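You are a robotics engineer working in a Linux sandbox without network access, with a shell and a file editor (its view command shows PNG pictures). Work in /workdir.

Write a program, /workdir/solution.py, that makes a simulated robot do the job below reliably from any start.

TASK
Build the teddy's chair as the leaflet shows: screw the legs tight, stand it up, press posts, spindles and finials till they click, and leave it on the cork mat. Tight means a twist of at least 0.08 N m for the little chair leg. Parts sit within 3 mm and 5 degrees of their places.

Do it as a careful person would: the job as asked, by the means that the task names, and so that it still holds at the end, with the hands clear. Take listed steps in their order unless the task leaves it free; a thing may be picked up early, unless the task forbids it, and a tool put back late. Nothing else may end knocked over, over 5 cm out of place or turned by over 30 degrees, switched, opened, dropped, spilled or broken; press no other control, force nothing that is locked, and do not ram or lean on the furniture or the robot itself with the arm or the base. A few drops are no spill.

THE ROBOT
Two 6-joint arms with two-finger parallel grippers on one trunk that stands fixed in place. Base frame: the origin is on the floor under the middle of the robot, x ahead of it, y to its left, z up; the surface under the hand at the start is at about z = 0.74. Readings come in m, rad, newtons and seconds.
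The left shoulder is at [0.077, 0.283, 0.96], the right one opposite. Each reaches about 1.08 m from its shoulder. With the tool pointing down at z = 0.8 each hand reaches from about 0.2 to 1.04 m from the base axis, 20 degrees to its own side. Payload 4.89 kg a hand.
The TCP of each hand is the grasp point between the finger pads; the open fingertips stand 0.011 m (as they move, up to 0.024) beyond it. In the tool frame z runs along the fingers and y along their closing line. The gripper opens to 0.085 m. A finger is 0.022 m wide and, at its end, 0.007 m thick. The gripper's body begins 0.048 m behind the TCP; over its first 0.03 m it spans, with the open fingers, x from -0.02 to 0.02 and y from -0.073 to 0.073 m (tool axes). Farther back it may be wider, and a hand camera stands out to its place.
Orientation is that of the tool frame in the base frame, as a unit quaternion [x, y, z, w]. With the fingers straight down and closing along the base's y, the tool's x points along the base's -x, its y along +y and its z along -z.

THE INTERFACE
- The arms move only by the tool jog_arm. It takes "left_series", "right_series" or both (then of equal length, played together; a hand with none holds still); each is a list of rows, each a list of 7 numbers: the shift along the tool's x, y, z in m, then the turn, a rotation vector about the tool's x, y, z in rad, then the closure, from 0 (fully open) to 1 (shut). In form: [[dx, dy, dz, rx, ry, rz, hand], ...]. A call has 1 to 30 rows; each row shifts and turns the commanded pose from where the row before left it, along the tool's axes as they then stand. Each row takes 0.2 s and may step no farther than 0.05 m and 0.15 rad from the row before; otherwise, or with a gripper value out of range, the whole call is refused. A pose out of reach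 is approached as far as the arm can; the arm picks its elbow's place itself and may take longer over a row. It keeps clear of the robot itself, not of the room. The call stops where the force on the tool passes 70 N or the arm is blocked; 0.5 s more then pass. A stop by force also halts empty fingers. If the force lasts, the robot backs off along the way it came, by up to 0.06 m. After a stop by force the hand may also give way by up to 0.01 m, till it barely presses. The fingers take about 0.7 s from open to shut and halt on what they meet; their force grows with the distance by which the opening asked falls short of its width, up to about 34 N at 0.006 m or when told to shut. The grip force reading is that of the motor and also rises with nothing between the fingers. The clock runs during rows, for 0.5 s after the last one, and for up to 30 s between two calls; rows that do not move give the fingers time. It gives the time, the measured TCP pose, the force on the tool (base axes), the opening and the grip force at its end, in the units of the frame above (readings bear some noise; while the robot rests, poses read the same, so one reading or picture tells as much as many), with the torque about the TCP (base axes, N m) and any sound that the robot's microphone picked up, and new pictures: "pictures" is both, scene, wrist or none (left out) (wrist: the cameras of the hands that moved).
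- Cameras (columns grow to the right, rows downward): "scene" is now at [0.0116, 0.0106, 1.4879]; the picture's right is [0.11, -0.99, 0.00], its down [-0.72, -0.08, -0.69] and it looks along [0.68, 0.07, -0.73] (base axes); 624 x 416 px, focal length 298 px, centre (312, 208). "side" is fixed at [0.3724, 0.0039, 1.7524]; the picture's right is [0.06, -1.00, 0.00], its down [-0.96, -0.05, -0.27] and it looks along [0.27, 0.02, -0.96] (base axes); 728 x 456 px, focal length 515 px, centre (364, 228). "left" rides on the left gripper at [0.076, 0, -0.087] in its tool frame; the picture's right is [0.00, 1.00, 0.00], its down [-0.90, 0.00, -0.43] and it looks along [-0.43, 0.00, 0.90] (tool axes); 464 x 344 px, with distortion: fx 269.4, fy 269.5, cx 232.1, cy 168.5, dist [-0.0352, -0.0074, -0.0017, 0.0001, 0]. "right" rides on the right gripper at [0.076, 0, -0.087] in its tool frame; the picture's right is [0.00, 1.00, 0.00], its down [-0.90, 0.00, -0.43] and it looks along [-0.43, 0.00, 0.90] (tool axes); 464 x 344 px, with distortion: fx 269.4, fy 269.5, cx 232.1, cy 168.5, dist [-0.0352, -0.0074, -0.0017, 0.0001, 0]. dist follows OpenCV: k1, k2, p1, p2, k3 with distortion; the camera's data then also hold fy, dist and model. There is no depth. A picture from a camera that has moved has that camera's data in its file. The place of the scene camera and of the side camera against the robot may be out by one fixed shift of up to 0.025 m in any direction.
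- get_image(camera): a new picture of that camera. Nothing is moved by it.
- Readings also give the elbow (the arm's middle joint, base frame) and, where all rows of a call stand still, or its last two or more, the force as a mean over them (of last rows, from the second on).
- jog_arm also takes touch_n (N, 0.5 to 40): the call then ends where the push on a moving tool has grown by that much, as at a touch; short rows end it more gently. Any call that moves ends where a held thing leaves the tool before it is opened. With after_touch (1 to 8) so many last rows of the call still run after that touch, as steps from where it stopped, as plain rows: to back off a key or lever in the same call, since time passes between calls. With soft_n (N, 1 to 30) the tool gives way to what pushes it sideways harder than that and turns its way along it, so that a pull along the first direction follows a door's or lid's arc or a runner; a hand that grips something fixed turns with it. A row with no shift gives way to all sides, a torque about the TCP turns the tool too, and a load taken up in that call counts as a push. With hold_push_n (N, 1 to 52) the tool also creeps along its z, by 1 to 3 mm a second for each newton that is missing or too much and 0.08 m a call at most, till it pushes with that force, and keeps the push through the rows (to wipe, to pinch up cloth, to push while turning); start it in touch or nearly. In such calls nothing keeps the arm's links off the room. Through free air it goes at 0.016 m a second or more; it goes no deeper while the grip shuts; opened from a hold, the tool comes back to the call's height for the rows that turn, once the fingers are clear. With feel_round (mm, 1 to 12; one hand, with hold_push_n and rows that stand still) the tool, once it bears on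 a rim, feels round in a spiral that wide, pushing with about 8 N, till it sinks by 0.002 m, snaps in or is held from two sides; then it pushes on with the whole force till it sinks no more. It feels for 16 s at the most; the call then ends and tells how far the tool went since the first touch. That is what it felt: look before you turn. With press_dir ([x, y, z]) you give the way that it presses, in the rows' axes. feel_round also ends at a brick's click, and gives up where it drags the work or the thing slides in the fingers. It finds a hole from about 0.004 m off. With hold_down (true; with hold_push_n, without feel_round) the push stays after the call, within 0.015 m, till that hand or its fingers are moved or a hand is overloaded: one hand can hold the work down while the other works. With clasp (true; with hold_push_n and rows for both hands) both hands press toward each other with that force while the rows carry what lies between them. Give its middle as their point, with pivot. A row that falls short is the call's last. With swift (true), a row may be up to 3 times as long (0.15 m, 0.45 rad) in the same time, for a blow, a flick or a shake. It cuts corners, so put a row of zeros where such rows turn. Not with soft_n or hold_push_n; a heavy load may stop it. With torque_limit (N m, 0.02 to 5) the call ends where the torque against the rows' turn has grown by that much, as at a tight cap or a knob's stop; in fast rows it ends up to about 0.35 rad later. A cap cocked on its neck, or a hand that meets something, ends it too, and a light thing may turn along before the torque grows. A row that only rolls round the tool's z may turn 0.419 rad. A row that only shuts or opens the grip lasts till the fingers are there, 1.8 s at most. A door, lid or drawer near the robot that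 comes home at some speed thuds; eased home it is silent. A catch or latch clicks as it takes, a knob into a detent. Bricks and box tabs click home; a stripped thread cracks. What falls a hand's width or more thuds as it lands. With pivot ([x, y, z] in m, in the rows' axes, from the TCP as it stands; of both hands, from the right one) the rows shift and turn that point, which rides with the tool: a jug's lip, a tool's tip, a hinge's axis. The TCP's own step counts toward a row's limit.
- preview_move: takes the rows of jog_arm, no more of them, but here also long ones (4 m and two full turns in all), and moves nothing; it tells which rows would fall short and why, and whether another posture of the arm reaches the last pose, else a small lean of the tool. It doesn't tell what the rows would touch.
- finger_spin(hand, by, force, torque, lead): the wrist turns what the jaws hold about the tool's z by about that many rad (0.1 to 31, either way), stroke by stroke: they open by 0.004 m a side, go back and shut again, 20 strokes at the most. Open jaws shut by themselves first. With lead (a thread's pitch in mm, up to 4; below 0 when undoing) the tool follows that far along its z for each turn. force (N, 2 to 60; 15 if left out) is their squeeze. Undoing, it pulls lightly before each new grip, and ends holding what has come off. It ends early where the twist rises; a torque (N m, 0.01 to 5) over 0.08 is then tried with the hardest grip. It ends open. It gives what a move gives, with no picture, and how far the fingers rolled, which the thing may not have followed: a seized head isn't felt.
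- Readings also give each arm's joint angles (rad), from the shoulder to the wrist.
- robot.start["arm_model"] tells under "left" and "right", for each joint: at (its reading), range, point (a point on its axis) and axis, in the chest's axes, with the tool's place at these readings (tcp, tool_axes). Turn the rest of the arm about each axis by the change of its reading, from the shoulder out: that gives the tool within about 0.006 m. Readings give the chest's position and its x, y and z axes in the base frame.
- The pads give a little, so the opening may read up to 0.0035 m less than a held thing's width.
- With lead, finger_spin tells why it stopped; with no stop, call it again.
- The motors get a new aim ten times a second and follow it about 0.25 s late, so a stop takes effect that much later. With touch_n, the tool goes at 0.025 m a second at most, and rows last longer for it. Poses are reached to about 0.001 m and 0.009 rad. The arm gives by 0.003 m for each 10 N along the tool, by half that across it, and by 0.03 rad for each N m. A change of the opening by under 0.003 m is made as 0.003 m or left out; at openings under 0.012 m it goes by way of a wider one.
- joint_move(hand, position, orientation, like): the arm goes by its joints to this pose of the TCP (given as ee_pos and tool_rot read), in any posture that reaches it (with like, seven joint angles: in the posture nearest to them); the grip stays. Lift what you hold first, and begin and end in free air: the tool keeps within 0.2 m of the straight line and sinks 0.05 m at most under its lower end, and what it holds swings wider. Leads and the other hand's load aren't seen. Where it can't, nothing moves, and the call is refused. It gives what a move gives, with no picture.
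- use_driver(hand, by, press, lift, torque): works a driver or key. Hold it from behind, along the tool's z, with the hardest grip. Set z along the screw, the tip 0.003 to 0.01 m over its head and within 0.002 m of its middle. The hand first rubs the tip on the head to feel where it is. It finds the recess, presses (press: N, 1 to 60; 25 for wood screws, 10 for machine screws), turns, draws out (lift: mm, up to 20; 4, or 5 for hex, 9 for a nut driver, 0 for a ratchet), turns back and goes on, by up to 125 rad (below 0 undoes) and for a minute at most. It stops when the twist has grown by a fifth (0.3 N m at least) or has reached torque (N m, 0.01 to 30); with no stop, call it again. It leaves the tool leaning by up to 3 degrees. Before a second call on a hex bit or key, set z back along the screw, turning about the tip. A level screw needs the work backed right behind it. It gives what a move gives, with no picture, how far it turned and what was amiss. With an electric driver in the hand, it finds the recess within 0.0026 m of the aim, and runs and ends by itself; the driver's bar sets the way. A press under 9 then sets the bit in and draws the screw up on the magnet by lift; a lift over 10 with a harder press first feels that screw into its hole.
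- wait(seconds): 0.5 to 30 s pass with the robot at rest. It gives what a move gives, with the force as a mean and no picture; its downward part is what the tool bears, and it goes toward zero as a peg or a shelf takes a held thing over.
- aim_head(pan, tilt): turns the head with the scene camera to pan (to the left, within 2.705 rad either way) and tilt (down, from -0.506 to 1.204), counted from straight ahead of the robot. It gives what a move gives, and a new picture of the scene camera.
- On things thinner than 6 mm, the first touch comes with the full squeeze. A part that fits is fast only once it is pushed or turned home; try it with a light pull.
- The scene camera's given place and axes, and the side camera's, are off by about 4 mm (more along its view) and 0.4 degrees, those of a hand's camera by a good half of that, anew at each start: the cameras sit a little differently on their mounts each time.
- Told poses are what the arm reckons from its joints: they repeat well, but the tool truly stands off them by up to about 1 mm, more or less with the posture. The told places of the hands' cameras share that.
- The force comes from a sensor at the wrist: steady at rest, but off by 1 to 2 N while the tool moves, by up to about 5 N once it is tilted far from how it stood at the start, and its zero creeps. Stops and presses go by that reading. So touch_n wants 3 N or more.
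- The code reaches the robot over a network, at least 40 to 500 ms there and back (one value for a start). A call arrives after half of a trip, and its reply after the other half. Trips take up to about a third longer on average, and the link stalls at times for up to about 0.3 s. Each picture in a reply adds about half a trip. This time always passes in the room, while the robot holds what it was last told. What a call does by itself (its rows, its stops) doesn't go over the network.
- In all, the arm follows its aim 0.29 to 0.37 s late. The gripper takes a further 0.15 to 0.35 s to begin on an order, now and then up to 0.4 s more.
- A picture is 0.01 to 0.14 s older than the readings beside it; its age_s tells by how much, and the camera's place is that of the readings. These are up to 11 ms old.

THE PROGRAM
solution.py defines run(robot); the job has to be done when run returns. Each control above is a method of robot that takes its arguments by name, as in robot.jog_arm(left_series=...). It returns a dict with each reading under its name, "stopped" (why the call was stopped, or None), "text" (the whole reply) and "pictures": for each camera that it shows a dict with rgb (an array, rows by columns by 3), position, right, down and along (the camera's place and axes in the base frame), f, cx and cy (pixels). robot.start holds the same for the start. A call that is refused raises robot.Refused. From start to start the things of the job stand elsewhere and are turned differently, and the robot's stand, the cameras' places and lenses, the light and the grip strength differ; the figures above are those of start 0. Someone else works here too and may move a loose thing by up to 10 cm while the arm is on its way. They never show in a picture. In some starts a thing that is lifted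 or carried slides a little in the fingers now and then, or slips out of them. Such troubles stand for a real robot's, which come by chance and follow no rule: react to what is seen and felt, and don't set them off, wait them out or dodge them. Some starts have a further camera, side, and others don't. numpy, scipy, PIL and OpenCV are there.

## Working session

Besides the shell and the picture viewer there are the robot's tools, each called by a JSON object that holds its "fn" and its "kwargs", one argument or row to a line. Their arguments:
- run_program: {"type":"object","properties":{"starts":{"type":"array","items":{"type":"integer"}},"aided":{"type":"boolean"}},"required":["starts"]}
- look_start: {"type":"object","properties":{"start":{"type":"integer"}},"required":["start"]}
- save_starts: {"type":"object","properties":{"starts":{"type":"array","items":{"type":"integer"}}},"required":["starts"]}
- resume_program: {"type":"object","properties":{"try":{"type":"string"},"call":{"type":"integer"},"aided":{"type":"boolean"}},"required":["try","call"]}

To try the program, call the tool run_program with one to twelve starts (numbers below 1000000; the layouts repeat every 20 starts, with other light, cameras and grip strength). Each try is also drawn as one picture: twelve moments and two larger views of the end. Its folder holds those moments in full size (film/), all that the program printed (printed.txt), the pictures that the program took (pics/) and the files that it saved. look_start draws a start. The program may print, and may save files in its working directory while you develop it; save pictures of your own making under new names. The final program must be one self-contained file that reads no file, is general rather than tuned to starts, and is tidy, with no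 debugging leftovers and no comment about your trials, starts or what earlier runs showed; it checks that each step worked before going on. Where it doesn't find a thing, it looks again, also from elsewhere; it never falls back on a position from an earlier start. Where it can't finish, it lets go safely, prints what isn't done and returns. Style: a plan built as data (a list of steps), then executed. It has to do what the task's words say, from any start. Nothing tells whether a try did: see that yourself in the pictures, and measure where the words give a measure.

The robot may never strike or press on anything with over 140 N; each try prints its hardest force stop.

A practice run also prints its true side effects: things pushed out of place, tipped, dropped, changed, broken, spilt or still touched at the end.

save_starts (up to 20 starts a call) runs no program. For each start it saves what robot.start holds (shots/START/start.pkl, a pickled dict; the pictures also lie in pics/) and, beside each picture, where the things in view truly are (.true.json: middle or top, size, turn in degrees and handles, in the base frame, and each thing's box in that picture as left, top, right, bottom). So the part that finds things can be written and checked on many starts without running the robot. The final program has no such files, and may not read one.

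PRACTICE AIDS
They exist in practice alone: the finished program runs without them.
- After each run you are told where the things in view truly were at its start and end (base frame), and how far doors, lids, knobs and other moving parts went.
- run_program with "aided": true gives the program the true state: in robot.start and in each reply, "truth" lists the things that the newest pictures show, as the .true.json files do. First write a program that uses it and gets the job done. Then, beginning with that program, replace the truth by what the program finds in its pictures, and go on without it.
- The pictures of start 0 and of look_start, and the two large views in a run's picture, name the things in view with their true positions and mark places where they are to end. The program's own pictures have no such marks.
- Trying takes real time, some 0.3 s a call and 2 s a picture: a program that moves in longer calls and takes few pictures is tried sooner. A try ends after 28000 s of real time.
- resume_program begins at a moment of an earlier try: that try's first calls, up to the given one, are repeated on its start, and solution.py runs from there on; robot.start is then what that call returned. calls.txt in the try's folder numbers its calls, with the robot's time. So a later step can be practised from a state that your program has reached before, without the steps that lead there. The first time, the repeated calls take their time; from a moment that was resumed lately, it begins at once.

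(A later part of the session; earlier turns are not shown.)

```bash
cd /workdir && cat dev/p2_arm.py dev/p3_parts.py
```

```text
# ---------------------------------------------------------------- arms

FULL_OPENING = 85 * MM
FINGER_REACH = 24 * MM
ARM_LENGTH = 0.817
WRIST_ASIDE, WRIST_BEHIND, WRIST_ABOVE = 0.127, 0.1, 0.242
ROLL_RANGE = 168
GIVE = 0.3 * MM
SINKING_PACE = 22 * MM

# Twist is the last joint's turn from its middle in degrees, spare how much farther the arm could
# stretch, and joints are the middles of the wrist's housings.
Posture = namedtuple("Posture", "twist spare joints")


# Cuts across the fingers: the way back from their tips, half the thickness, half the width when
# shut and when open, and the radius of the balls that are set there.
HAND_CUTS = mm((0, 11, 7, 49, 1), (9, 9, 8, 50, 4), (18, 9, 10, 52, 4), (28, 9, 10, 52, 4), (38, 16, 13, 55, 4),
               (46, 16, 27, 69, 4), (56, 16, 35, 70, 4), (68, 16, 46, 70, 4), (82, 16, 58, 70, 4), (94, 16, 60, 70, 4),
               (106, 16, 44, 68, 4))


@lru_cache
def hand_balls(opening):
    """Middles and radii of balls that cover the hand at this opening, in the tool's frame."""
    balls = [mm(0, 0, -z, 41) for z in (105, 130, 155, 185)] + [mm(45, 0, -105, 20), mm(76, 0, -95, 27)]
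    for back, thick, shut, spread, radius in HAND_CUTS:
        wide = shut + (spread - shut) * opening / FULL_OPENING
        sides = [np.linspace(-half, half, int(half / (5.5 * MM)) + 2) for half in (thick, wide)]
        balls += [[x, y, FINGER_REACH - back, radius] for x, y in itertools.product(*sides)]
    return np.array(balls)[:, :3], np.array(balls)[:, 3]


def hand_fits(solids, tool, opening):
    points, radii = hand_balls(opening)
    return all(clearance([solid], tool(points), radii) >= 0 for solid in solids)


def gap_between(tool, opening, other_tool, other_opening):
    """The room between two hands."""
    (points, radii), (others, other_radii) = hand_balls(opening), hand_balls(other_opening)
    return np.min(cdist(tool(points), other_tool(others)) - radii[:, None] - other_radii)


class Body:
    """The robot, with the newest readings and the clicks heard so far."""

    def __init__(self, robot):
        self.robot = robot
        self.readings = robot.start
        self.clicks = 0

    def do(self, control, **arguments):
        try:
            reply = getattr(self.robot, control)(**arguments)
        except self.robot.Refused as refusal:
            raise Trouble(f"{control} was refused: {refusal}") from refusal
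        if "time_s" in reply:
            self.readings = reply
        self.clicks += len(re.findall(r"heard:.*(?:snap|click)", reply["text"]))
        return reply


class Arm:
    """One arm. While it carries a part or has the chair, held is that thing's frame in the tool's.

    Misses counts what has gone wrong since it took its load, and dead ends are poses it was kept from.
    """

    def __init__(self, body, side):
        self.body, self.side = body, side
        self.sign = 1 if side == "left" else -1
        self.closure = float(np.clip(1 - self.opening / FULL_OPENING, 0, 1))
        self.mount = Frame(CAMERA_PLACE, CAMERA_AXES)
        self.base = np.array([0.06, self.sign * 0.42, 0.96])
        self.load, self.held, self.has_chair = None, None, False
        self.misses, self.dead_ends = 0, []

    def reading(self, name):
        return np.array(self.body.readings[f"{self.side}_{name}"], float)

    @property
    def tool(self):
        return Frame(self.reading("ee_pos"), Rotation.from_quat(self.reading("tool_rot")).as_matrix())

    @property
    def opening(self):
        return float(self.reading("gripper_width"))

    @property
    def roll(self):
        """How far the last joint stands from its middle, as a turn about the tool's z."""
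        return -self.sign * self.reading("joint angles")[6]

    def bearing(self, point):
        """The tool's yaw over this point with the last joint in its middle."""
        x, y, _ = np.moveaxis(point - self.base, -1, 0)
        return np.degrees(np.arctan2(y, x) + self.sign * np.arcsin(WRIST_ASIDE / np.maximum(np.hypot(x, y), WRIST_ASIDE)))

    def posture(self, frame):
        """How the arm stands, elbow up, with the tool at this frame. The origin may be many points."""
        wrist = frame.backed(WRIST_ABOVE).origin
        heading = np.radians(self.bearing(wrist))
        side = np.stack([-np.sin(heading), np.cos(heading), 0 * heading], axis=-1)
        spoke = unit(np.cross(frame.axes[:, 2], side))
        knuckle = wrist - WRIST_BEHIND * spoke
        forearm = knuckle + self.sign * WRIST_ASIDE * side
        x, y, _ = np.moveaxis(-spoke @ frame.axes, -1, 0)
        return Posture(np.degrees(np.arctan2(y, x)), ARM_LENGTH - np.linalg.norm(forearm - self.base, axis=-1),
                       (wrist, knuckle, forearm))

    def spare_reach(self, points):
        """How much farther the arm could stretch with the tool pointing down at these points."""
        return self.posture(Frame(points, pointing_down())).spare

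    def reaches(self, frame, twist=ROLL_RANGE):
        """Whether the arm gets there, leaving out poses like those at which it was held up before."""
        posture = self.posture(frame)
        return (abs(posture.twist) < twist and posture.spare > 8 * MM
                and not any(end.at_height(frame.origin[2]).distance_to(frame) < 25 * MM and end.angle_to(frame) < 25
                            for end in self.dead_ends))

    def crossing(self, point):
        """How far the point lies beyond the middle, on the other arm's side."""
        return max(0.0, -self.sign * point[1] - 50 * MM)

    def within_reach(self, frame, spare=8 * MM):
        """The frame, drawn toward the arm's base as far as needed."""
        inward = unit((self.base - frame.origin) * [1, 1, 0])
        while self.posture(frame).spare < spare:
            frame = frame.shifted(inward * 2 * MM)
        return frame

    def balls(self, frame, opening):
        """Middles and radii of balls that cover the hand and the forearm with the tool at this frame."""
        points, radii = hand_balls(opening)
        wrist, knuckle, forearm = self.posture(frame).joints
        way = forearm - self.base
        bend = np.sqrt(max(0, ARM_LENGTH ** 2 - way @ way)) / 2
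        elbow = self.base + way / 2 + bend * unit(np.cross(way, np.cross(UP, way)))
        joints = np.r_[np.linspace(wrist, knuckle, 3), np.linspace(knuckle, forearm, 3), np.linspace(forearm, elbow, 9)]
        return np.r_[frame(points), joints], np.r_[radii, [60 * MM] * len(joints)]

    def room(self, solids, frame, opening, shifts=np.zeros((1, 3))):
        """The least room that the solids leave the hand and the forearm at this frame, so shifted."""
        points, radii = self.balls(frame, opening)
        return clearance(solids, points + shifts[:, None], radii)

    def row(self, shift=(0, 0, 0), spin=(0, 0, 0)):
        return [*map(float, shift), *map(float, spin), self.closure]

    def rows(self, start, end, pace=0.045, swing=0.14):
        shift = end.origin - start.origin
        spin = Rotation.from_matrix(start.axes.T @ end.axes).as_rotvec()
        count = int(np.ceil(max(1, np.linalg.norm(shift) / pace, -shift[2] / SINKING_PACE, np.linalg.norm(spin) / swing)))
        step = Rotation.from_rotvec(spin / count).as_matrix()
        rows, axes = [], start.axes
        for _ in range(count):
            rows.append(self.row(shift @ axes / count, spin / count))
            axes = axes @ step
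        return rows

    def rolling(self, angle, pace=0.41):
        count = int(np.ceil(abs(angle) / pace))
        return [self.row(spin=(0, 0, angle / count)) for _ in range(count)]

    def play(self, rows, **options):
        for first in range(0, len(rows), 30):
            reply = self.body.do("jog_arm", **{f"{self.side}_series": rows[first:first + 30]}, **options)
            if reply["stopped"]:
                break
        check("left the tool" not in reply["text"], f"the {self.side} hand lost what it held")
        return reply

    def move(self, *targets, pace=0.045, swing=0.14):
        """Through free air by way of the targets; the last must be reached."""
        rows, start, free = [], self.tool, self.reading("force")
        for target in targets:
            rows += self.rows(start, target, pace, swing)
            start = target
        for _ in range(3):
            stop = self.play(rows)["stopped"]
            if stop:
                break
            if not self.is_at(start):
                self.play([self.row()] * 3)
            if self.is_at(start):
                return
            if np.linalg.norm(self.reading("force") - free) > 12:
                stop = "it bears on something"
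                break
            rows = self.rows(self.tool, start, pace, swing)
        self.dead_ends.append(start)
        raise Trouble(f"the {self.side} arm does not get to {start.origin.round(3)}: {stop or 'out of reach'}")

    def rest(self):
        self.body.do("wait", seconds=1.0)

    def is_at(self, target):
        return self.tool.distance_to(target) < 4 * MM and self.tool.angle_to(target) < 1.5

    def yaws(self, *frames):
        """The tool's yaws at these frames, counted the way that the last joint can turn."""
        return [self.bearing(frame.origin) + self.posture(frame).twist for frame in frames]

    def route(self, target, bow):
        """Frames 20 mm apart on a way to the target that is bowed away from the robot."""
        tool = self.tool
        turns = Slerp([0, 0.5, 1], Rotation.from_matrix(
            [tool.axes, pointing_down(np.mean(self.yaws(tool, target))), target.axes]))
        way = target.origin - tool.origin
        return [Frame(tool.origin + share * way + [bow * np.sin(np.pi * share), 0, 0], turns(share).as_matrix())
                for share in np.linspace(0, 1, 3 + int((np.hypot(*way[:2]) + abs(bow)) / (20 * MM)))]

    def travel(self, target, height):
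        """Up to height, across and down to target, turning the wrist the way its joint allows."""
        tool = self.tool
        start, end = (f if f.origin[2] > height - MM else self.within_reach(f.at_height(height))
                      for f in (tool, target))
        yaws = self.yaws(start, end)
        middle = Frame((start.origin + end.origin) / 2, pointing_down(np.mean(yaws)))
        stops = [start, *([middle] if abs(yaws[1] - yaws[0]) > 130 else []), end]
        self.move(*[b for a, b in zip([tool] + stops, stops)
                    if min(a.distance_to(b), b.distance_to(target)) > MM or b is middle], target)

    def settle(self, target, point=(0, 0, 0), tolerance=0.6 * MM, tries=5):
        """Creeps on until the given point of the tool stands over its target."""
        for _ in range(tries):
            tool = self.tool
            miss = target(point) - tool(point)
            lean = Rotation.from_matrix(tool.axes.T @ target.axes).as_rotvec()
            lean[np.degrees(np.abs(lean)) < 0.45] = 0
            trace("settle", miss / MM, np.degrees(lean))
            if np.hypot(*miss[:2]) < tolerance and abs(miss[2]) < MM and not lean.any():
                return
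            axes = tool.axes @ Rotation.from_rotvec(0.7 * lean).as_matrix()
            self.play(self.rows(tool, Frame(tool(point) + 0.7 * miss - axes @ point, axes)))

    def slide(self, shift, pace, **options):
        """A straight shift of the commanded pose, in base axes."""
        tool = self.tool
        return self.play(self.rows(tool, tool.shifted(shift), pace), **options)

    def creep_to(self, target, touch=5, pace=4 * MM):
        """Slowly to the target; tells whether it touched something on the way."""
        return bool(self.play(self.rows(self.tool, target, pace), touch_n=touch)["stopped"])

    def back_off(self, distance):
        self.slide(-distance * self.tool.axes[:, 2], 20 * MM)

    def lower_to(self, z, touch=4, pace=1.5 * MM):
        """Straight down to this height; tells whether it touched something on the way."""
        return bool(self.slide(UP * (z - self.tool.origin[2]), pace, touch_n=touch)["stopped"])

    def upward_force(self, shift=0.0):
        """The mean upward force on the tool at rest, after a small step along the tool."""
        self.play([self.row((0, 0, shift))] + [self.row()] * 3)
        return self.reading("mean force")[2]

    def push(self, force):
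        self.play([self.row()] * 6, hold_push_n=force)

    def ease_off(self, free):
        """Rises until the upward force is back near what it was in free air."""
        for _ in range(4):
            load = self.reading("force")[2] - free
            if load < 3:
                break
            self.slide(UP * load * GIVE, 3 * MM)

    def aim_opening(self, opening):
        """Sets the opening that the next rows ask for."""
        self.closure = float(np.clip(1 - opening / FULL_OPENING, 0, 1))

    def grip(self, opening):
        self.aim_opening(opening)
        self.play([self.row()])
        return self.opening

    def take_hold(self, part, frame, grip):
        """Notes how the part, which stood at frame, sits now that the fingers have centred it."""
        held = grip.inverse()
        held.origin[::2] = self.tool.local(frame.origin)[::2]
        self.load, self.held = part, part.kind.likest(held, part.kind.grip.inverse())
        part.hand, part.lost, self.misses = self.side, False, 0

    @property
    def is_empty(self):
        return self.opening < 3 * MM

    def holds_properly(self):
        return self.misses < 2 and self.load.kind.is_usual(self.held.inverse())

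    def swing_to(self, target, like):
        """By the joints to target, in the posture nearest to the given angles."""
        reply = self.body.do("joint_move", hand=self.side, position=target.origin.tolist(), like=like,
                             orientation=Rotation.from_matrix(target.axes).as_quat().tolist())
        check(not reply["stopped"], f"the {self.side} arm met something: {reply['stopped']}")

    def look(self):
        reply = self.play([self.row()], pictures="wrist")
        return View(reply["pictures"][self.side], self.tool, self.mount, self.opening)


# ---------------------------------------------------------------- the kit

TABLE = 0.74
MAT_TOP = TABLE + 4 * MM
TRAY_TOP = TABLE + 20 * MM
MAT_SIZE = mm(206, 246)
TRAY_SIZE = mm(250, 190)


def rectangle(size, radius):
    return np.array([[x * size[0] / 2, y * size[1] / 2, radius] for x, y in ((1, 1), (-1, 1), (-1, -1), (1, -1))])


MAT = Board(rectangle(MAT_SIZE, MM), TABLE - MAT_TOP, 0.0, spacing=6 * MM)
TABLE_TOP = Board(rectangle(mm(4000, 4000), MM), TABLE - 0.1, TABLE, spacing=1.0)
FINGER = Board(rectangle(mm(22, 8), MM), -20 * MM, FINGER_REACH)
HAND_SHAPE = Lathe(mm((-300, 100), (0, 100)), spacing=50 * MM)
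LEAFLET = Board(rectangle(mm(297, 420), MM), -2 * MM, 0.0, key=-WARM, spacing=8 * MM)
LEAFLET_STAND = Board(rectangle(mm(297, 420), MM), -60 * MM, 0.0, spacing=30 * MM)
LEAFLET_SLANT = Frame(UP * 2 * MM, turn("y", -61.5)) @ Frame(mm(148.5, 0, 0))
LEAFLET_MODEL = Model([(LEAFLET, LEAFLET_SLANT)])
TRAY = Board(rectangle(TRAY_SIZE, 8 * MM), TABLE - TRAY_TOP, 0.0, key=-WARM, spacing=5 * MM)

# The seat's frame lies on whichever face is up, with x toward the chair's back.
SEAT_THICKNESS = 18 * MM
SEAT_CORNERS = mm([80, 85, 22], [-80, 85, 36], [-80, -85, 36], [80, -85, 22])
LEG_HOLES = mm([-42, 48, 3], [42, -48, 3], [-42, -48, 3], [42, 48, 3])
BACK_HOLES = mm([58, -66, 5.5], [58, 66, 5.5])
FRONT_HOLES = mm([-35, -66, 5.5], [-35, 66, 5.5])
SPINDLE_HOLES = mm([58, -32, 3.5], [58, 0, 3.5], [58, 32, 3.5])
OTHER_FACE = Frame(-UP * SEAT_THICKNESS, turn("x", 180))
SEAT_UNDERSIDE = Board(SEAT_CORNERS, -SEAT_THICKNESS, 0.0, LEG_HOLES, spacing=6 * MM)
SEAT_FACE = Board(SEAT_CORNERS, -SEAT_THICKNESS, 0.0, [*BACK_HOLES, *FRONT_HOLES, *SPINDLE_HOLES], spacing=6 * MM)

POST_FOOT = [(-12, 3.2), (-8.5, 5), (0, 5), (0, 8.5), (4, 8.5), (10, 7), (24, 8.8), (45, 6.1), (53, 8.5), (60, 8.5)]
POST_HEAD = [(110, 6), (125, 6), (125, 4), (136.5, 4), (140, 2.5)]
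ARMREST_HEIGHT, RAIL_HEIGHT, RAIL_THICKNESS = mm(60, 125, 26)
BIG_HOLE = mm(51.5, 0, 0)

LEG_SHAPE = Lathe(mm((-9, 3), (0, 3), (0, 10), (4, 9.8), (11, 8.2), (15, 10), (17.5, 10.2), (22, 8.7), (32, 9.6),
                     (45, 11.2), (55, 10.4), (66, 8.7), (76, 7.9), (79.5, 10.3), (83, 8.3), (88, 9.4), (125, 6.6)))
LEG_COLLAR_SHAPE = Lathe(np.c_[LEG_SHAPE.heights, LEG_SHAPE.radii][:8], 0.8 * MM)
BACK_POST_SHAPE = Lathe(mm(*POST_FOOT, (60, 6), *POST_HEAD))
POST_HEAD_SHAPE = Lathe(mm(*POST_HEAD), spacing=0.5 * MM)
ARM_POST_SHAPE = Lathe(mm(*POST_FOOT, (60, 4), (66.5, 4), (70, 2.5)), spacing=2 * MM)
SPINDLE_SHAPE = Lathe(mm((-12, 1.6), (-9, 3), (0, 3), (0, 5), (38, 6.2), (102, 4.8), (125, 4.5), (125, 3), (130.5, 3),
                         (133.5, 1.5)))
FINIAL_SHAPE = Lathe(mm((0, 8), (4, 8), (6, 6), (11, 8.9), (15, 9.3), (19.5, 8), (23, 4.6), (24.5, 1.5)), MM)
ARMREST_SHAPE = Board(mm([64.5, 11.2, 10], [-64.5, 13.7, 12], [-64.5, -13.7, 12], [64.5, -11.2, 10]), 0.0, 10 * MM,
                      holes=mm([-41.5, 0, 4.5]), bores=mm([51.5, 0, 6.5]), spacing=3 * MM)
RAIL_PEGS = [(Lathe(mm((0, 3), (6.5, 3), (8, 2)), 1.5 * MM), Frame(mm(x, 0, 26))) for x in (-66, 66)]
RAIL_SHAPE = Board(rectangle(mm(168, 18), 6 * MM), 0.0, RAIL_THICKNESS, pegs=RAIL_PEGS, spacing=3 * MM)


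class Kind:
    """A sort of part; the measures are given in mm.

    Hold is the TCP's height over its foot in the usual grip, which has the camera on its +x side.
    Width is what the jaws read there, and lead the height over its place at which it first meets
    the chair. Spots are places along its length to take it by when it lies. Slack is the room
    that is left under it in case it slides in the fingers.
    """

    def __init__(self, name, shape, hold, width, lead, spots):
        self.name, self.shape, self.spots = name, shape, mm(*spots)
        self.hold, self.width, self.lead = mm(hold, width, lead)
        self.grip = Frame(UP * self.hold, pointing_down(180))
        self.round = isinstance(shape, Lathe)
        self.lengthwise = np.eye(3)[np.argmax(shape.half)]
        self.middle, self.length = shape.centre @ self.lengthwise, 2 * shape.half.max()
        self.stands = shape.bottom == 0
        self.slack = (22 if self.stands else 45) * MM
        self.girth = np.median(np.interp(self.line()[:, 2], shape.heights, shape.radii) if self.round else shape.half)

    def spun(self, axis, degrees):
        """The part turned about its middle, in its own frame."""
        axes = turn(axis, degrees)
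        return Frame(self.shape.centre - axes @ self.shape.centre, axes)

    def likenesses(self):
        """Turns that leave the part the same."""
        if self.round:
            return [self.spun("z", yaw) for yaw in (0, 180, 90, -90)]
        return [Frame(), self.spun("z" if self.shape.pegs else "x", 180)]

    def likest(self, frame, wanted):
        """Of the frames that put the part as this one does, the one that is turned most like wanted."""
        if self.round:
            (a, b, _), (c, d, _), _ = frame.axes.T @ wanted.axes
            return frame.turned("z", np.degrees(np.arctan2(c - b, a + d)))
        return min((frame @ likeness for likeness in self.likenesses()), key=wanted.angle_to)

    def is_usual(self, grip):
        """Whether the part can be fitted when the tool has this frame in the part's."""
        usual = self.grip.inverse()
        miss = self.grip @ self.likest(grip.inverse(), usual)
        play = (5 + (25 if self.stands else 35) * self.lengthwise) * MM
        return miss.angle_to(Frame()) < 10 and np.all(np.abs(miss.origin) < play)

    @cached_property
    def attitudes(self):
        """Turns that leave the part looking much the same."""
        if not self.round:
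            return [self.spun("x", roll) @ self.spun("y", flip) for roll in range(0, 180, 15) for flip in (0, 180)]
        if self.length > 4 * self.girth:
            return [Frame(), self.spun("y", 180)]
        return [Frame(), *(self.spun("yz", (tilt, heading)) for tilt in (55, 90, 125) for heading in range(0, 360, 24))]

    def along(self, centre, lengthwise):
        """A frame that puts its middle at this point and its length this way."""
        side = unit(np.cross(UP, lengthwise) + 1e-9 * np.cross((1, 0, 0), lengthwise))
        up = np.cross(lengthwise, side)
        axes = np.c_[-up, side, lengthwise] if self.round else np.c_[lengthwise, side, up]
        return Frame(centre - axes @ self.shape.centre, axes)

    def line(self, count=12):
        """Points from end to end along its middle."""
        return self.shape.centre + np.linspace(-1, 1, count)[:, None] * self.lengthwise * self.shape.half

    def extent(self, frame):
        """How low and how high it reaches when it is at this frame."""
        reach = np.abs(frame.axes[2]) * self.shape.half
        reach = np.hypot(*reach[:2]) + reach[2] if self.round else reach.sum()
        return frame(self.shape.centre)[2] + np.array([-reach, reach])

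    def nearest_side(self, direction):
        """The way out of its long side or its top that is nearest to this one, in its own frame."""
        if self.round and direction[2] < 0.9:
            return unit(direction * [1, 1, 0])
        k = 1 + np.argmax(np.abs(direction[1:]))
        return np.eye(3)[k] * np.sign(direction[k])


LEG = Kind("leg", LEG_SHAPE, 85, 20.4, 9, (10, 25, 42, 65, 85, 110))
BACK_POST = Kind("back post", BACK_POST_SHAPE, 97, 11.6, 12, (2, 14, 24, 52, 75, 97, 118))
ARM_POST = Kind("short post", ARM_POST_SHAPE, 42, 16.5, 12, (0, 24, 55))
ARMREST = Kind("armrest", ARMREST_SHAPE, 22, 25.5, 80, (-50, -25, 0, 25, 50))
SPINDLE = Kind("spindle", SPINDLE_SHAPE, 92, 10.6, 12, (10, 25, 42, 70, 95, 115))
RAIL = Kind("top rail", RAIL_SHAPE, 28, 17.7, 15, (-46, -20, 0, 20, 46))
FINIAL = Kind("finial", FINIAL_SHAPE, 26, 18.2, 8, (-6, 15))


class Part:
    """A part with its slot in the frame of its tray and its home in the frame of the seat.

    Stray is where it was last known to be, if not in its slot, and turned how far it is screwed in.
    """

    def __init__(self, kind, tray, slot, home):
        self.kind, self.tray, self.hand = kind, tray, tray
        self.slot, self.home = (Frame.level(mm(*pose[:3]), pose[3]) for pose in (slot, home))
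        self.stray, self.turned = None, 0.0
        self.lost = self.fitted = False


def kit():
    """All parts in the leaflet's order; slots and homes are x, y, z in mm and a yaw."""
    return [
        Part(LEG, "left", (20, -10, 0, 180), (-42, 48, 0, 180)),
        Part(LEG, "left", (20, 55, 0, 180), (42, -48, 0, 180)),
        Part(LEG, "left", (85, -10, 0, 180), (-42, -48, 0, 180)),
        Part(LEG, "left", (85, 55, 0, 180), (42, 48, 0, 180)),
        Part(BACK_POST, "right", (90, 60, 0, 180), (58, -66, 0, 0)),
        Part(BACK_POST, "right", (90, -60, 0, 180), (58, 66, 0, 0)),
        Part(ARM_POST, "right", (-25, 60, 0, 180), (-35, -66, 0, -90)),
        Part(ARM_POST, "right", (-25, -60, 0, 180), (-35, 66, 0, 90)),
        Part(ARMREST, "left", (-45, 20, 8, 90), (6.5, 66, 60, 0)),
        Part(ARMREST, "left", (45, -68, 8, 0), (6.5, -66, 60, 0)),
        Part(SPINDLE, "right", (33, 60, 0, 180), (58, -32, 0, 90)),
        Part(SPINDLE, "right", (33, -60, 0, 180), (58, 0, 0, 90)),
        Part(SPINDLE, "right", (60, 0, 0, 180), (58, 32, 0, 90)),
        Part(RAIL, "right", (-90, 0, 0, 90), (58, 0, 125, 90)),
        Part(FINIAL, "left", (-98, -45, 0, 180), (58, 66, 151, 0)),
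        Part(FINIAL, "left", (-98, 45, 0, 180), (58, -66, 151, 0)),
    ]
```

```bash
cd /workdir && cat dev/p4_bench.py dev/p4z_scan.py
```

```text
# ---------------------------------------------------------------- knowing the table

PARKING_HEIGHT = 1.08


def shows_seat(fit):
    """Whether a fit of the chair is good, both as a whole and along the seat's rim."""
    return min(fit.share, fit.shares[0]) > 0.45 and fit.share + fit.shares[0] > 1.05


class Bench:
    """What is known of the things on the table, and how the hands get about among them."""

    def __init__(self, robot):
        self.body = Body(robot)
        self.left, self.right = Arm(self.body, "left"), Arm(self.body, "right")
        self.arms = {"left": self.left, "right": self.right}
        self.parts = kit()
        self.trays, self.mat, self.seat, self.leaflet = {}, None, None, None
        self.standing, self.place = False, None

    def other(self, arm):
        return self.right if arm is self.left else self.left

    def holder_of(self, part):
        return next((arm for arm in self.arms.values() if arm.load is part), None)

    def frame_of(self, part):
        arm = self.holder_of(part)
        if arm:
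            return arm.tool @ arm.held
        if part.fitted:
            return (self.seat @ OTHER_FACE if self.standing and part.kind is LEG else self.seat) @ part.home
        return part.stray or self.trays[part.tray] @ part.slot

    def parts_on_seat(self):
        return [part for part in self.parts if part.fitted and (part.kind is not LEG or not self.standing)]

    def solids(self, but=()):
        """The parts whose places are known, as shapes with frames."""
        return [(part.kind.shape, self.frame_of(part)) for part in self.parts if not part.lost and part not in but]

    def seat_solid(self):
        return SEAT_FACE if self.standing else SEAT_UNDERSIDE, self.seat

    def floors(self):
        return [(TABLE_TOP, Frame()), (MAT, self.mat), *((TRAY, tray) for tray in self.trays.values())]

    def backdrop(self):
        return [(LEAFLET_STAND, self.leaflet @ LEAFLET_SLANT)]

    def chair_model(self):
        members = self.parts_on_seat()
        return Model([(self.seat_solid()[0], Frame())] + [(part.kind.shape, part.home) for part in members],
                     self.solids([part for part in self.parts if part.fitted]))

    def skyline(self):
        """The height of the highest thing that stands on the table."""
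        return max(self.seat.origin[2], *(part.kind.extent(self.frame_of(part))[1] for part in self.parts
                                          if not part.lost and not self.holder_of(part)))

    def clear_height(self, arm):
        """The height at which the hand, with what it carries, passes over everything."""
        below = [FINGER_REACH]
        if arm.load:
            below += [-arm.load.kind.extent(Frame(axes=axes) @ arm.held)[0] for axes in (arm.tool.axes, pointing_down())]
        return self.skyline() + max(below) + 20 * MM

    def spare_spot(self, arm):
        """A free place on the table, beside this hand's tray."""
        return (self.trays[arm.side] @ Frame(mm(-10, arm.sign * 180, 0))).at_height(TABLE)

    def park(self, arm):
        """Gets a hand out of the way; with a part in it, it stays over the table."""
        if arm.load:
            spot = self.spare_spot(arm).at_height(self.clear_height(arm)).origin
            place, height = arm.within_reach(Frame(spot, pointing_down(arm.bearing(spot)))), 0.0
        else:
            place, height = Frame([0.5, arm.sign * 0.5, PARKING_HEIGHT], pointing_down()), PARKING_HEIGHT
        if not arm.has_chair and not arm.is_at(place):
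            arm.travel(place, max(height, self.clear_height(arm) if self.seat else 0))

    def go(self, arm, target):
        self.park(self.other(arm))
        arm.travel(target, self.clear_height(arm))

    def look_from(self, arm, place):
        self.go(arm, place)
        return arm.look()

    def low_route(self, arm, target, bow):
        """A bowed way to the target on which the hand and its load just pass over everything."""
        kind, solids = arm.load.kind, [*self.floors(), *self.backdrop(), self.seat_solid(), *self.solids([arm.load])]
        load, girth = arm.held(kind.line()), np.median(kind.shape.half) + 18 * MM
        stations = arm.route(target, bow)
        apart = np.abs(np.subtract.outer(*[np.arange(len(stations))] * 2))
        for _ in range(2):
            hands, radii = zip(*(arm.balls(station, arm.opening) for station in stations))
            loads = np.array([station(load) for station in stations]) - UP * (kind.slack - girth)
            heights = [station.origin[2] for station in stations] + lift_needed(
                solids, np.concatenate([hands, loads], axis=1), np.r_[radii[0] + 12 * MM, [girth] * len(load)])
            heights[[0, -1]] = np.maximum(heights[[0, -1]], [arm.tool.origin[2], target.origin[2]])
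            heights = np.max(heights - apart * 38 * MM, axis=1)
            stations = [arm.within_reach(station.at_height(height)) for station, height in zip(stations, heights)]
        return stations

    def carry(self, arm, target):
        """Takes the load there no higher than need be, so that it does not fall far if it slips."""
        self.park(self.other(arm))
        route = min((self.low_route(arm, target, bow) for bow in mm(0, 45, -45, 90)),
                    key=lambda stations: sum(station.origin[2] - TABLE - arm.load.kind.hold for station in stations))
        log("carry", len(route), [int(s.origin[2] / MM) for s in route], round((route[len(route) // 2].origin[0] - (route[0].origin[0] + route[-1].origin[0]) / 2) / MM))
        arm.move(*route, target)

    def survey(self):
        """Finds the mat and the trays roughly, with the head camera."""
        self.park(self.left)
        self.park(self.right)
        for pan, tilt in ((0.0, 0.85), (0.2, 0.7), (-0.2, 1.0)):
            view = View(self.body.do("aim_head", pan=pan, tilt=tilt)["pictures"]["scene"])
            chart = Map(view, np.array([0.7, 0, TABLE + 10 * MM]), np.array([0.3, 0.75]), 4 * MM)
            middle = chart.seen & np.all(np.abs(chart.points[..., :2] - [0.72, 0]) < [0.2, 0.55], axis=-1)
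            blue, green = (tint - np.median(tint[middle]) for tint in tints(chart.rgb))
            mat, share = match_rectangle(chart, (green < -0.14) & (blue < -0.15), MAT_SIZE)
            shares = [share]
            for arm in (self.left, self.right):
                side = arm.sign * (chart.points[..., 1] - mat.origin[1]) > 0
                tray, share = match_rectangle(chart, (blue > 0.35) & (green < blue) & side, TRAY_SIZE)
                self.trays[arm.side] = tray.at_height(TRAY_TOP)
                shares.append(share)
            log("survey", mat, self.trays, np.array(shares))
            if min(shares) > 0.4:
                self.mat = mat.at_height(MAT_TOP)
                self.seat = self.mat.raised(SEAT_THICKNESS)
                behind = Frame(mat.origin + mm(250, 60, 0)).at_height(TABLE)
                self.leaflet = find_level([view], LEAFLET_MODEL, behind, 150 * MM, 24).frame
                return
        raise Trouble("the mat and the trays are not to be seen")

    def find_seat(self, arm):
        """Looks for the seat all about where it was, from one place after another; gives the view."""
        model = self.chair_model()
        for aside in (0, 90, -90):
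            place = self.seat.shifted(mm(0, aside, 0)).at_height(max(self.clear_height(arm), 1.0 + 0.06 * self.standing))
            view = self.look_from(arm, arm.within_reach(Frame(place.origin, pointing_down(arm.bearing(place.origin)))))
            guesses = [find_level([view], model, self.seat.turned("z", yaw), 130 * MM, 46).frame for yaw in (0, 90)]
            fits = [find_level([view], model, guess.turned("z", flip), 6 * MM, 2, FLOATING)
                    for guess in guesses for flip in (0, 180)]
            fit = max(fits, key=lambda found: found.share + found.shares[0] / 2)
            log("find seat", [(round(f.share, 2), round(f.shares[0], 2)) for f in fits], fit.frame, self.seat)
            if shows_seat(fit):
                self.seat = fit.frame.at_height(self.seat.origin[2])
                return view
        raise Trouble("the seat is not to be seen")

    def calibrate(self, side):
        """Finds how a hand camera truly sits, from views of the seat's holes all round."""
        arm = self.arms[side]
        arm.aim_opening(FULL_OPENING)
        views, sights = [self.find_seat(arm)], []
        for yaw, height in ((-70, 190), (-120, 95), (0, 95), (120, 95), (70, 190)):
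            axes = pointing_down(arm.bearing(self.seat.origin) + yaw)
            arm.travel(arm.within_reach(Frame(self.seat.origin + mm(0, 0, height), axes)), 0.0)
            view = arm.look()
            seat = find_level([view], Model.of(SEAT_UNDERSIDE), self.seat, 15 * MM, 2, FLOATING).frame
            for k, hole in enumerate(LEG_HOLES * [1, 1, 0], 1):
                fit = fit_outline([view], Model.of(SEAT_UNDERSIDE, groups=slice(k, k + 1)), seat, SHIFT, (2.5, 1.5))
                if fit.shares[0] > 0.8:
                    sights.append((view, hole, view.project(fit.frame(hole))))
            views.append(view)
        check(len(sights) >= 12, "too few of the seat's holes were seen")

        def unpack(values):
            mount = Frame(CAMERA_PLACE + values[:3], CAMERA_AXES @ Rotation.from_rotvec(values[3:6]).as_matrix())
            return mount, self.seat @ Frame.level([*values[6:8], 0], np.degrees(values[8]))

        def misses(values):
            mount, seat = unpack(values)
            errors = [view.project(seat(hole), view.tool @ mount) - pixel for view, hole, pixel in sights]
            return np.r_[np.ravel(errors), values[:3] * 0.2 / (2 * MM), values[3:6] * 0.2 / 0.005]

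        result = least_squares(misses, np.zeros(9), loss="soft_l1", f_scale=0.3, x_scale=MM)
        log("calib", arm.side, len(sights), result.x[:3] / MM, np.degrees(result.x[3:6]), np.percentile(np.abs(result.fun), [50, 80, 100]))
        check(np.percentile(np.abs(result.fun), 80) < 0.6, "the views of the seat do not agree")
        arm.mount, self.seat = unpack(result.x)
        for view in views:
            view.camera = view.tool @ arm.mount
        fit = find_level(views, Model.of(MAT), self.mat, 60 * MM, 6)
        log("mat", fit, self.seat); truth()
        if fit.share > 0.3:
            self.mat = fit.frame
        self.leaflet = find_level(views, LEAFLET_MODEL, self.leaflet, 45 * MM, 4).frame
        log("leaflet", self.leaflet)

    def find_tray(self, side):
        arm = self.arms[side]
        for aside in (0, 80, -80):
            tray = self.trays[side]
            view = self.look_from(arm, arm.within_reach(Frame(tray(mm(0, aside, 240)), pointing_down(tray.yaw, -15))))
            chart = Map(view, tray.origin, 0.25, 2.5 * MM)
            blue, green = tints(chart.rgb)
            warm = np.percentile(blue[chart.seen], 35)
            tray, _ = match_rectangle(chart, (blue > warm + 0.35) & (green - blue < 0.4), TRAY_SIZE)
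            fit = find_level([view], Model.of(TRAY, self.solids()), tray, 12 * MM, 4)
            log("tray", side, fit)
            if fit.share > 0.5:
                self.trays[side] = fit.frame
                return
        raise Trouble(f"the {side} tray is not to be seen")

    def follow_seat(self, arm, view):
        """Tells whether the view shows the seat about where it was; if not, looks for it."""
        fit = find_level([view], self.chair_model(), self.seat, 10 * MM, 6)
        log("seat", round(fit.share, 2), round(fit.shares[0], 2), fit.frame, self.seat.local(fit.frame.origin) / MM)
        if shows_seat(fit):
            self.seat = fit.frame
        else:
            self.find_seat(arm)
        return shows_seat(fit)


# ---------------------------------------------------------------- spotting a part in pictures

NEUTRAL = 0.2

# Where a part may be: its middle, the way along it, and the evidence for that.
Lead = namedtuple("Lead", "evidence centre lengthwise")


class Scan:
    """A view with the known things struck out, in which to look for a part of one kind.

    The turned parts are paler than what they lie on, and the flat ones redder.
    """

    def __init__(self, view, kind, parts, seat, floors, backdrop):
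        self.view, self.kind, self.seat, self.eye = view, kind, seat, view.camera.origin
        drop = (self.eye[2] - TABLE) / np.maximum(-view.all_rays[..., 2], 0.05)
        self.range = np.percentile(drop[view.clear], 30)
        blur = max(1.0, 0.4 / self.range)
        glow = cv2.GaussianBlur(np.log(view.rgb + 16) @ ([0.5, 0, 0.5] if kind.round else [1.6, 0, -0.6]), (0, 0), blur)
        self.slope = (np.gradient(glow, axis=1) + 1j * np.gradient(glow, axis=0)) * blur
        ground = self.eye + drop[..., None] * view.all_rays
        margin, printed = ([(shape, frame @ Frame(mm(x, 0, 0))) for shape, frame in backdrop] for x in (6, 50))
        self.free = view.clear & in_sight(parts, ground, self.eye, MM) & in_sight(printed, ground, self.eye, 8 * MM)
        struck = np.uint8(~self.free)
        for shape, frame in (seat, *floors, *backdrop, *margin):
            for depth in (0, shape.top - shape.bottom):
                rim = np.rint(view.project(frame(shape.rim - UP * depth))).astype(np.int32)
                cv2.polylines(struck, [rim], True, 1, 3)
        self.struck = struck > 0
        self.near = ground[..., 0] < 1.2
        table = self.free & (np.abs(ground[..., 0] - seat[1].origin[0]) < 0.2) & (np.abs(ground[..., 1]) < 0.62)
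        table &= in_sight([seat, *floors], ground, self.eye, 5 * MM)
        blue, green = (tint - np.median(tint[table if table.any() else view.clear])
                       for tint in tints(cv2.GaussianBlur(view.rgb, (0, 0), 0.8)))
        if kind.round:
            self.wood = (blue > -0.2) & (blue < 0.42) & (np.abs(green) < 0.2)
        else:
            self.wood = (blue < -0.2) & (green < -0.08)

    @staticmethod
    def flank(slope, struck, inward):
        """How much a slope looks like the part's edge, given the way into the part: 0 to 1."""
        rise = np.maximum((slope * np.conj(inward)).real, 0)
        return np.where(struck, NEUTRAL, rise ** 4 / (np.abs(slope) ** 2 + 0.02 ** 2) ** 2)

    @cached_property
    def bars(self):
        """Pairs of rays through places where wood lies between two parallel edges."""
        height, width = self.struck.shape
        side, ball = int(np.hypot(height, width)), self.kind is FINIAL
        ratings = []
        for degrees in range(0, 180, 5):
            onto = cv2.getRotationMatrix2D((width / 2, height / 2), degrees, 1)
            onto[:, 2] += (side - width) / 2, (side - height) / 2
            layers = [self.flank(self.slope, self.struck, way * np.exp(1j * np.radians(degrees))) for way in (1j, -1j)]
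            layers = cv2.warpAffine(np.dstack([*layers, self.wood & self.free]).astype(np.float32), onto, (side, side))
            rating = []
            for scale in self.view.focal[0] / self.range * 1.2 ** np.arange(-2, 4):
                length = int((0.1 if ball else 0.35) * self.kind.length * scale) * 2 + 1
                upper, lower, wood = cv2.split(cv2.blur(layers, (length, 1)))
                half = int(round(self.kind.girth * scale))
                rating.append(np.minimum(np.roll(upper, half, 0), np.roll(lower, -half, 0)) * wood)
            ratings.append(cv2.warpAffine(np.max(rating, axis=0), onto, (width, height), flags=cv2.WARP_INVERSE_MAP | 1))
        rating = (np.mean(ratings, axis=0) if ball else np.max(ratings, axis=0)) * self.near
        bars = []
        while len(bars) < 4 and rating.max() > 0.22:
            row, column = np.unravel_index(np.argmax(rating), rating.shape)
            angle = np.radians(5 * np.argmax([layer[row, column] for layer in ratings]))
            run = np.array([np.cos(angle), np.sin(angle)])
            bars.append(self.view.rays([column, row] + np.outer((0, 10), run)))
            reach = self.view.focal[0] / self.range * np.array([self.kind.length / 2, 2 * self.kind.girth])
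            cv2.ellipse(rating, (int(column), int(row)), (int(reach[0]), int(reach[1])), np.degrees(angle), 0, 360, 0, -1)
        return bars

    def evidence(self, centres, axes, share=1.0):
        """How much the picture speaks for, or against, this share of a part with these middles and axes."""
        view, kind = self.view, self.kind
        rays = unit(centres - self.eye)
        steps = np.linspace(-0.45, 0.45, 12) * kind.length * share
        if kind is FINIAL:
            angles = np.linspace(0, np.pi, len(steps), endpoint=False)[:, None]
            first = unit(np.cross(rays, view.camera.axes[:, 1]))[:, None]
            axes, steps = first * np.cos(angles) + np.cross(rays[:, None], first) * np.sin(angles), 0 * steps
        else:
            axes = axes[:, None]
        points = centres[:, None] + steps[:, None] * axes
        across = np.cross(axes, rays[:, None])
        middle, *flanks = (view.project(points + side * kind.girth * unit(across)) for side in (0, 1, -1))
        sides = [self.flank(view.read(self.slope, flank), view.read(self.struck, flank),
                            np.exp(1j * np.angle((middle - flank) @ [1, 1j]))) for flank in flanks]
        seen = view.read(self.free, middle) * in_sight([self.seat], points, self.eye) * np.linalg.norm(across, axis=-1)
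        count = np.maximum(seen.sum(axis=1), 1e-3)
        left, right, wood = (np.sum(seen * values, axis=1) / count for values in (*sides, view.read(self.wood, middle)))
        return (np.sqrt(left * right) * wood - NEUTRAL) * seen.mean(axis=1)


def follow_bar(scans, source, bar, floors):
    """The likeliest place of a part that one scan shows as this bar."""
    kind, (ray, beside) = source.kind, bar
    heights = np.arange(TABLE + 4 * MM, source.seat[1].origin[2] + 0.1, 3 * MM)
    leans = np.radians([0] if kind is FINIAL else np.arange(-80, 81, 5))
    sideways = unit(beside - (beside @ ray) * ray)
    centres = np.repeat(source.eye + np.outer((heights - source.eye[2]) / min(ray[2], -0.05), ray), len(leans), axis=0)
    axes = np.tile(np.outer(np.cos(leans), sideways) + np.outer(np.sin(leans), ray), (len(heights), 1))

    def best(centres, axes, share):
        ends = centres[:, None] + np.linspace(-0.5, 0.5, 5)[:, None] * share * kind.length * axes[:, None]
        gap = np.min([shape.distance(frame.local(ends)) for shape, frame in floors], axis=(0, 2)) - kind.girth
        evidence = sum(scan.evidence(centres, axes, share) for scan in scans)
        evidence -= np.clip(gap / 0.15, 0, 0.2) + np.maximum(-gap - 8 * MM, 0) / 0.02 + 0.05 * np.abs(axes[:, 2])
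        k = np.argmax(evidence)
        return Lead(evidence[k], centres[k], axes[k])

    lead = best(centres, axes, 0.6)
    for _ in range(2):
        shifts = np.outer(np.linspace(-0.35, 0.35, 29) * kind.length, lead.lengthwise)
        lead = best(lead.centre + shifts, np.tile(lead.lengthwise, (len(shifts), 1)), 1.0)
        steps = grid(1, 1, 1, step=1)
        shifts, turns = np.repeat(steps, len(steps), axis=0), np.tile(steps, (len(steps), 1))
        lead = best(lead.centre + 1.2 * MM * shifts, unit(lead.lengthwise + 0.03 * turns), 1.0)
    if kind is FINIAL:
        return lead._replace(lengthwise=UP)
    beyond = lead.centre + np.outer((-0.8, 0.8), kind.length * lead.lengthwise)
    going_on = sum(scan.evidence(beyond, np.tile(lead.lengthwise, (2, 1)), 0.4) for scan in scans)
    return lead._replace(evidence=lead.evidence - max(*going_on, 0))


def fit_freely(views, kind, frame, blinds):
    """Fits a part that lies about where this frame puts it, trying the attitudes that look alike."""
    model, free = Model.of(kind.shape, blinds), range(5 if kind.round else 6)
    shifts = grid(*(2 * MM + 0.1 * kind.length * kind.lengthwise), step=2 * MM)

    def shifted(guess):
        return search_outline(views, model, [guess], shifts @ guess.axes.T)

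    fits = []
    for found, _ in sorted((shifted(frame @ attitude) for attitude in kind.attitudes), key=lambda pair: -pair[1])[:4]:
        found, _ = shifted(fit_outline(views, model, found, free, (3, 2)).frame)
        fit = fit_outline(views, model, found, free, (3, 2, 1.5, 1.2))
        fits.append((rate_outline(views, model, fit.frame, np.zeros((1, 3)))[0] + fit.share, fit))
    log("freely", [(round(float(r), 2), round(float(f.share), 2)) for r, f in fits])
    return max(fits, key=lambda rated: rated[0])[1]


def varied_views(views, point, count=3):
    """A few of the views that show this point large and from different sides."""
    rays = {view: unit(point - view.camera.origin) for view in views}
    chosen = [min(views, key=lambda view: view.pixel_size(point))]
    while len(chosen) < min(count, len(views)):
        chosen.append(max(views, key=lambda view: min(np.linalg.norm(rays[view] - rays[other]) for other in chosen)
                          / view.pixel_size(point) ** 2))
    return chosen


def sightings(scans, floors, backdrop, blinds):
    """Fits of the part at the few places that the scans speak most for, leaving out what is only printed."""
    kind, fits = scans[0].kind, []
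    leads = sorted((follow_bar(scans, scan, bar, floors) for scan in scans for bar in scan.bars),
                   key=lambda lead: -lead.evidence)
    while leads and leads[0].evidence > 0.05 and len(fits) < 4:
        lead = leads[0]
        leads = [other for other in leads if np.linalg.norm(other.centre - lead.centre) > 25 * MM]
        views = [scan.view for scan in scans if scan.evidence(lead.centre[None], lead.lengthwise[None])[0] > 0.05]
        if views and clearance(backdrop, lead.centre) > kind.girth / 2:
            frame = kind.along(lead.centre, lead.lengthwise)
            fits.append(fit_freely(varied_views(views, lead.centre), kind, frame, blinds))
            log("lead", round(lead.evidence, 2), lead.centre / MM, lead.lengthwise, len(views), round(fits[-1].share, 2))
    return fits
```

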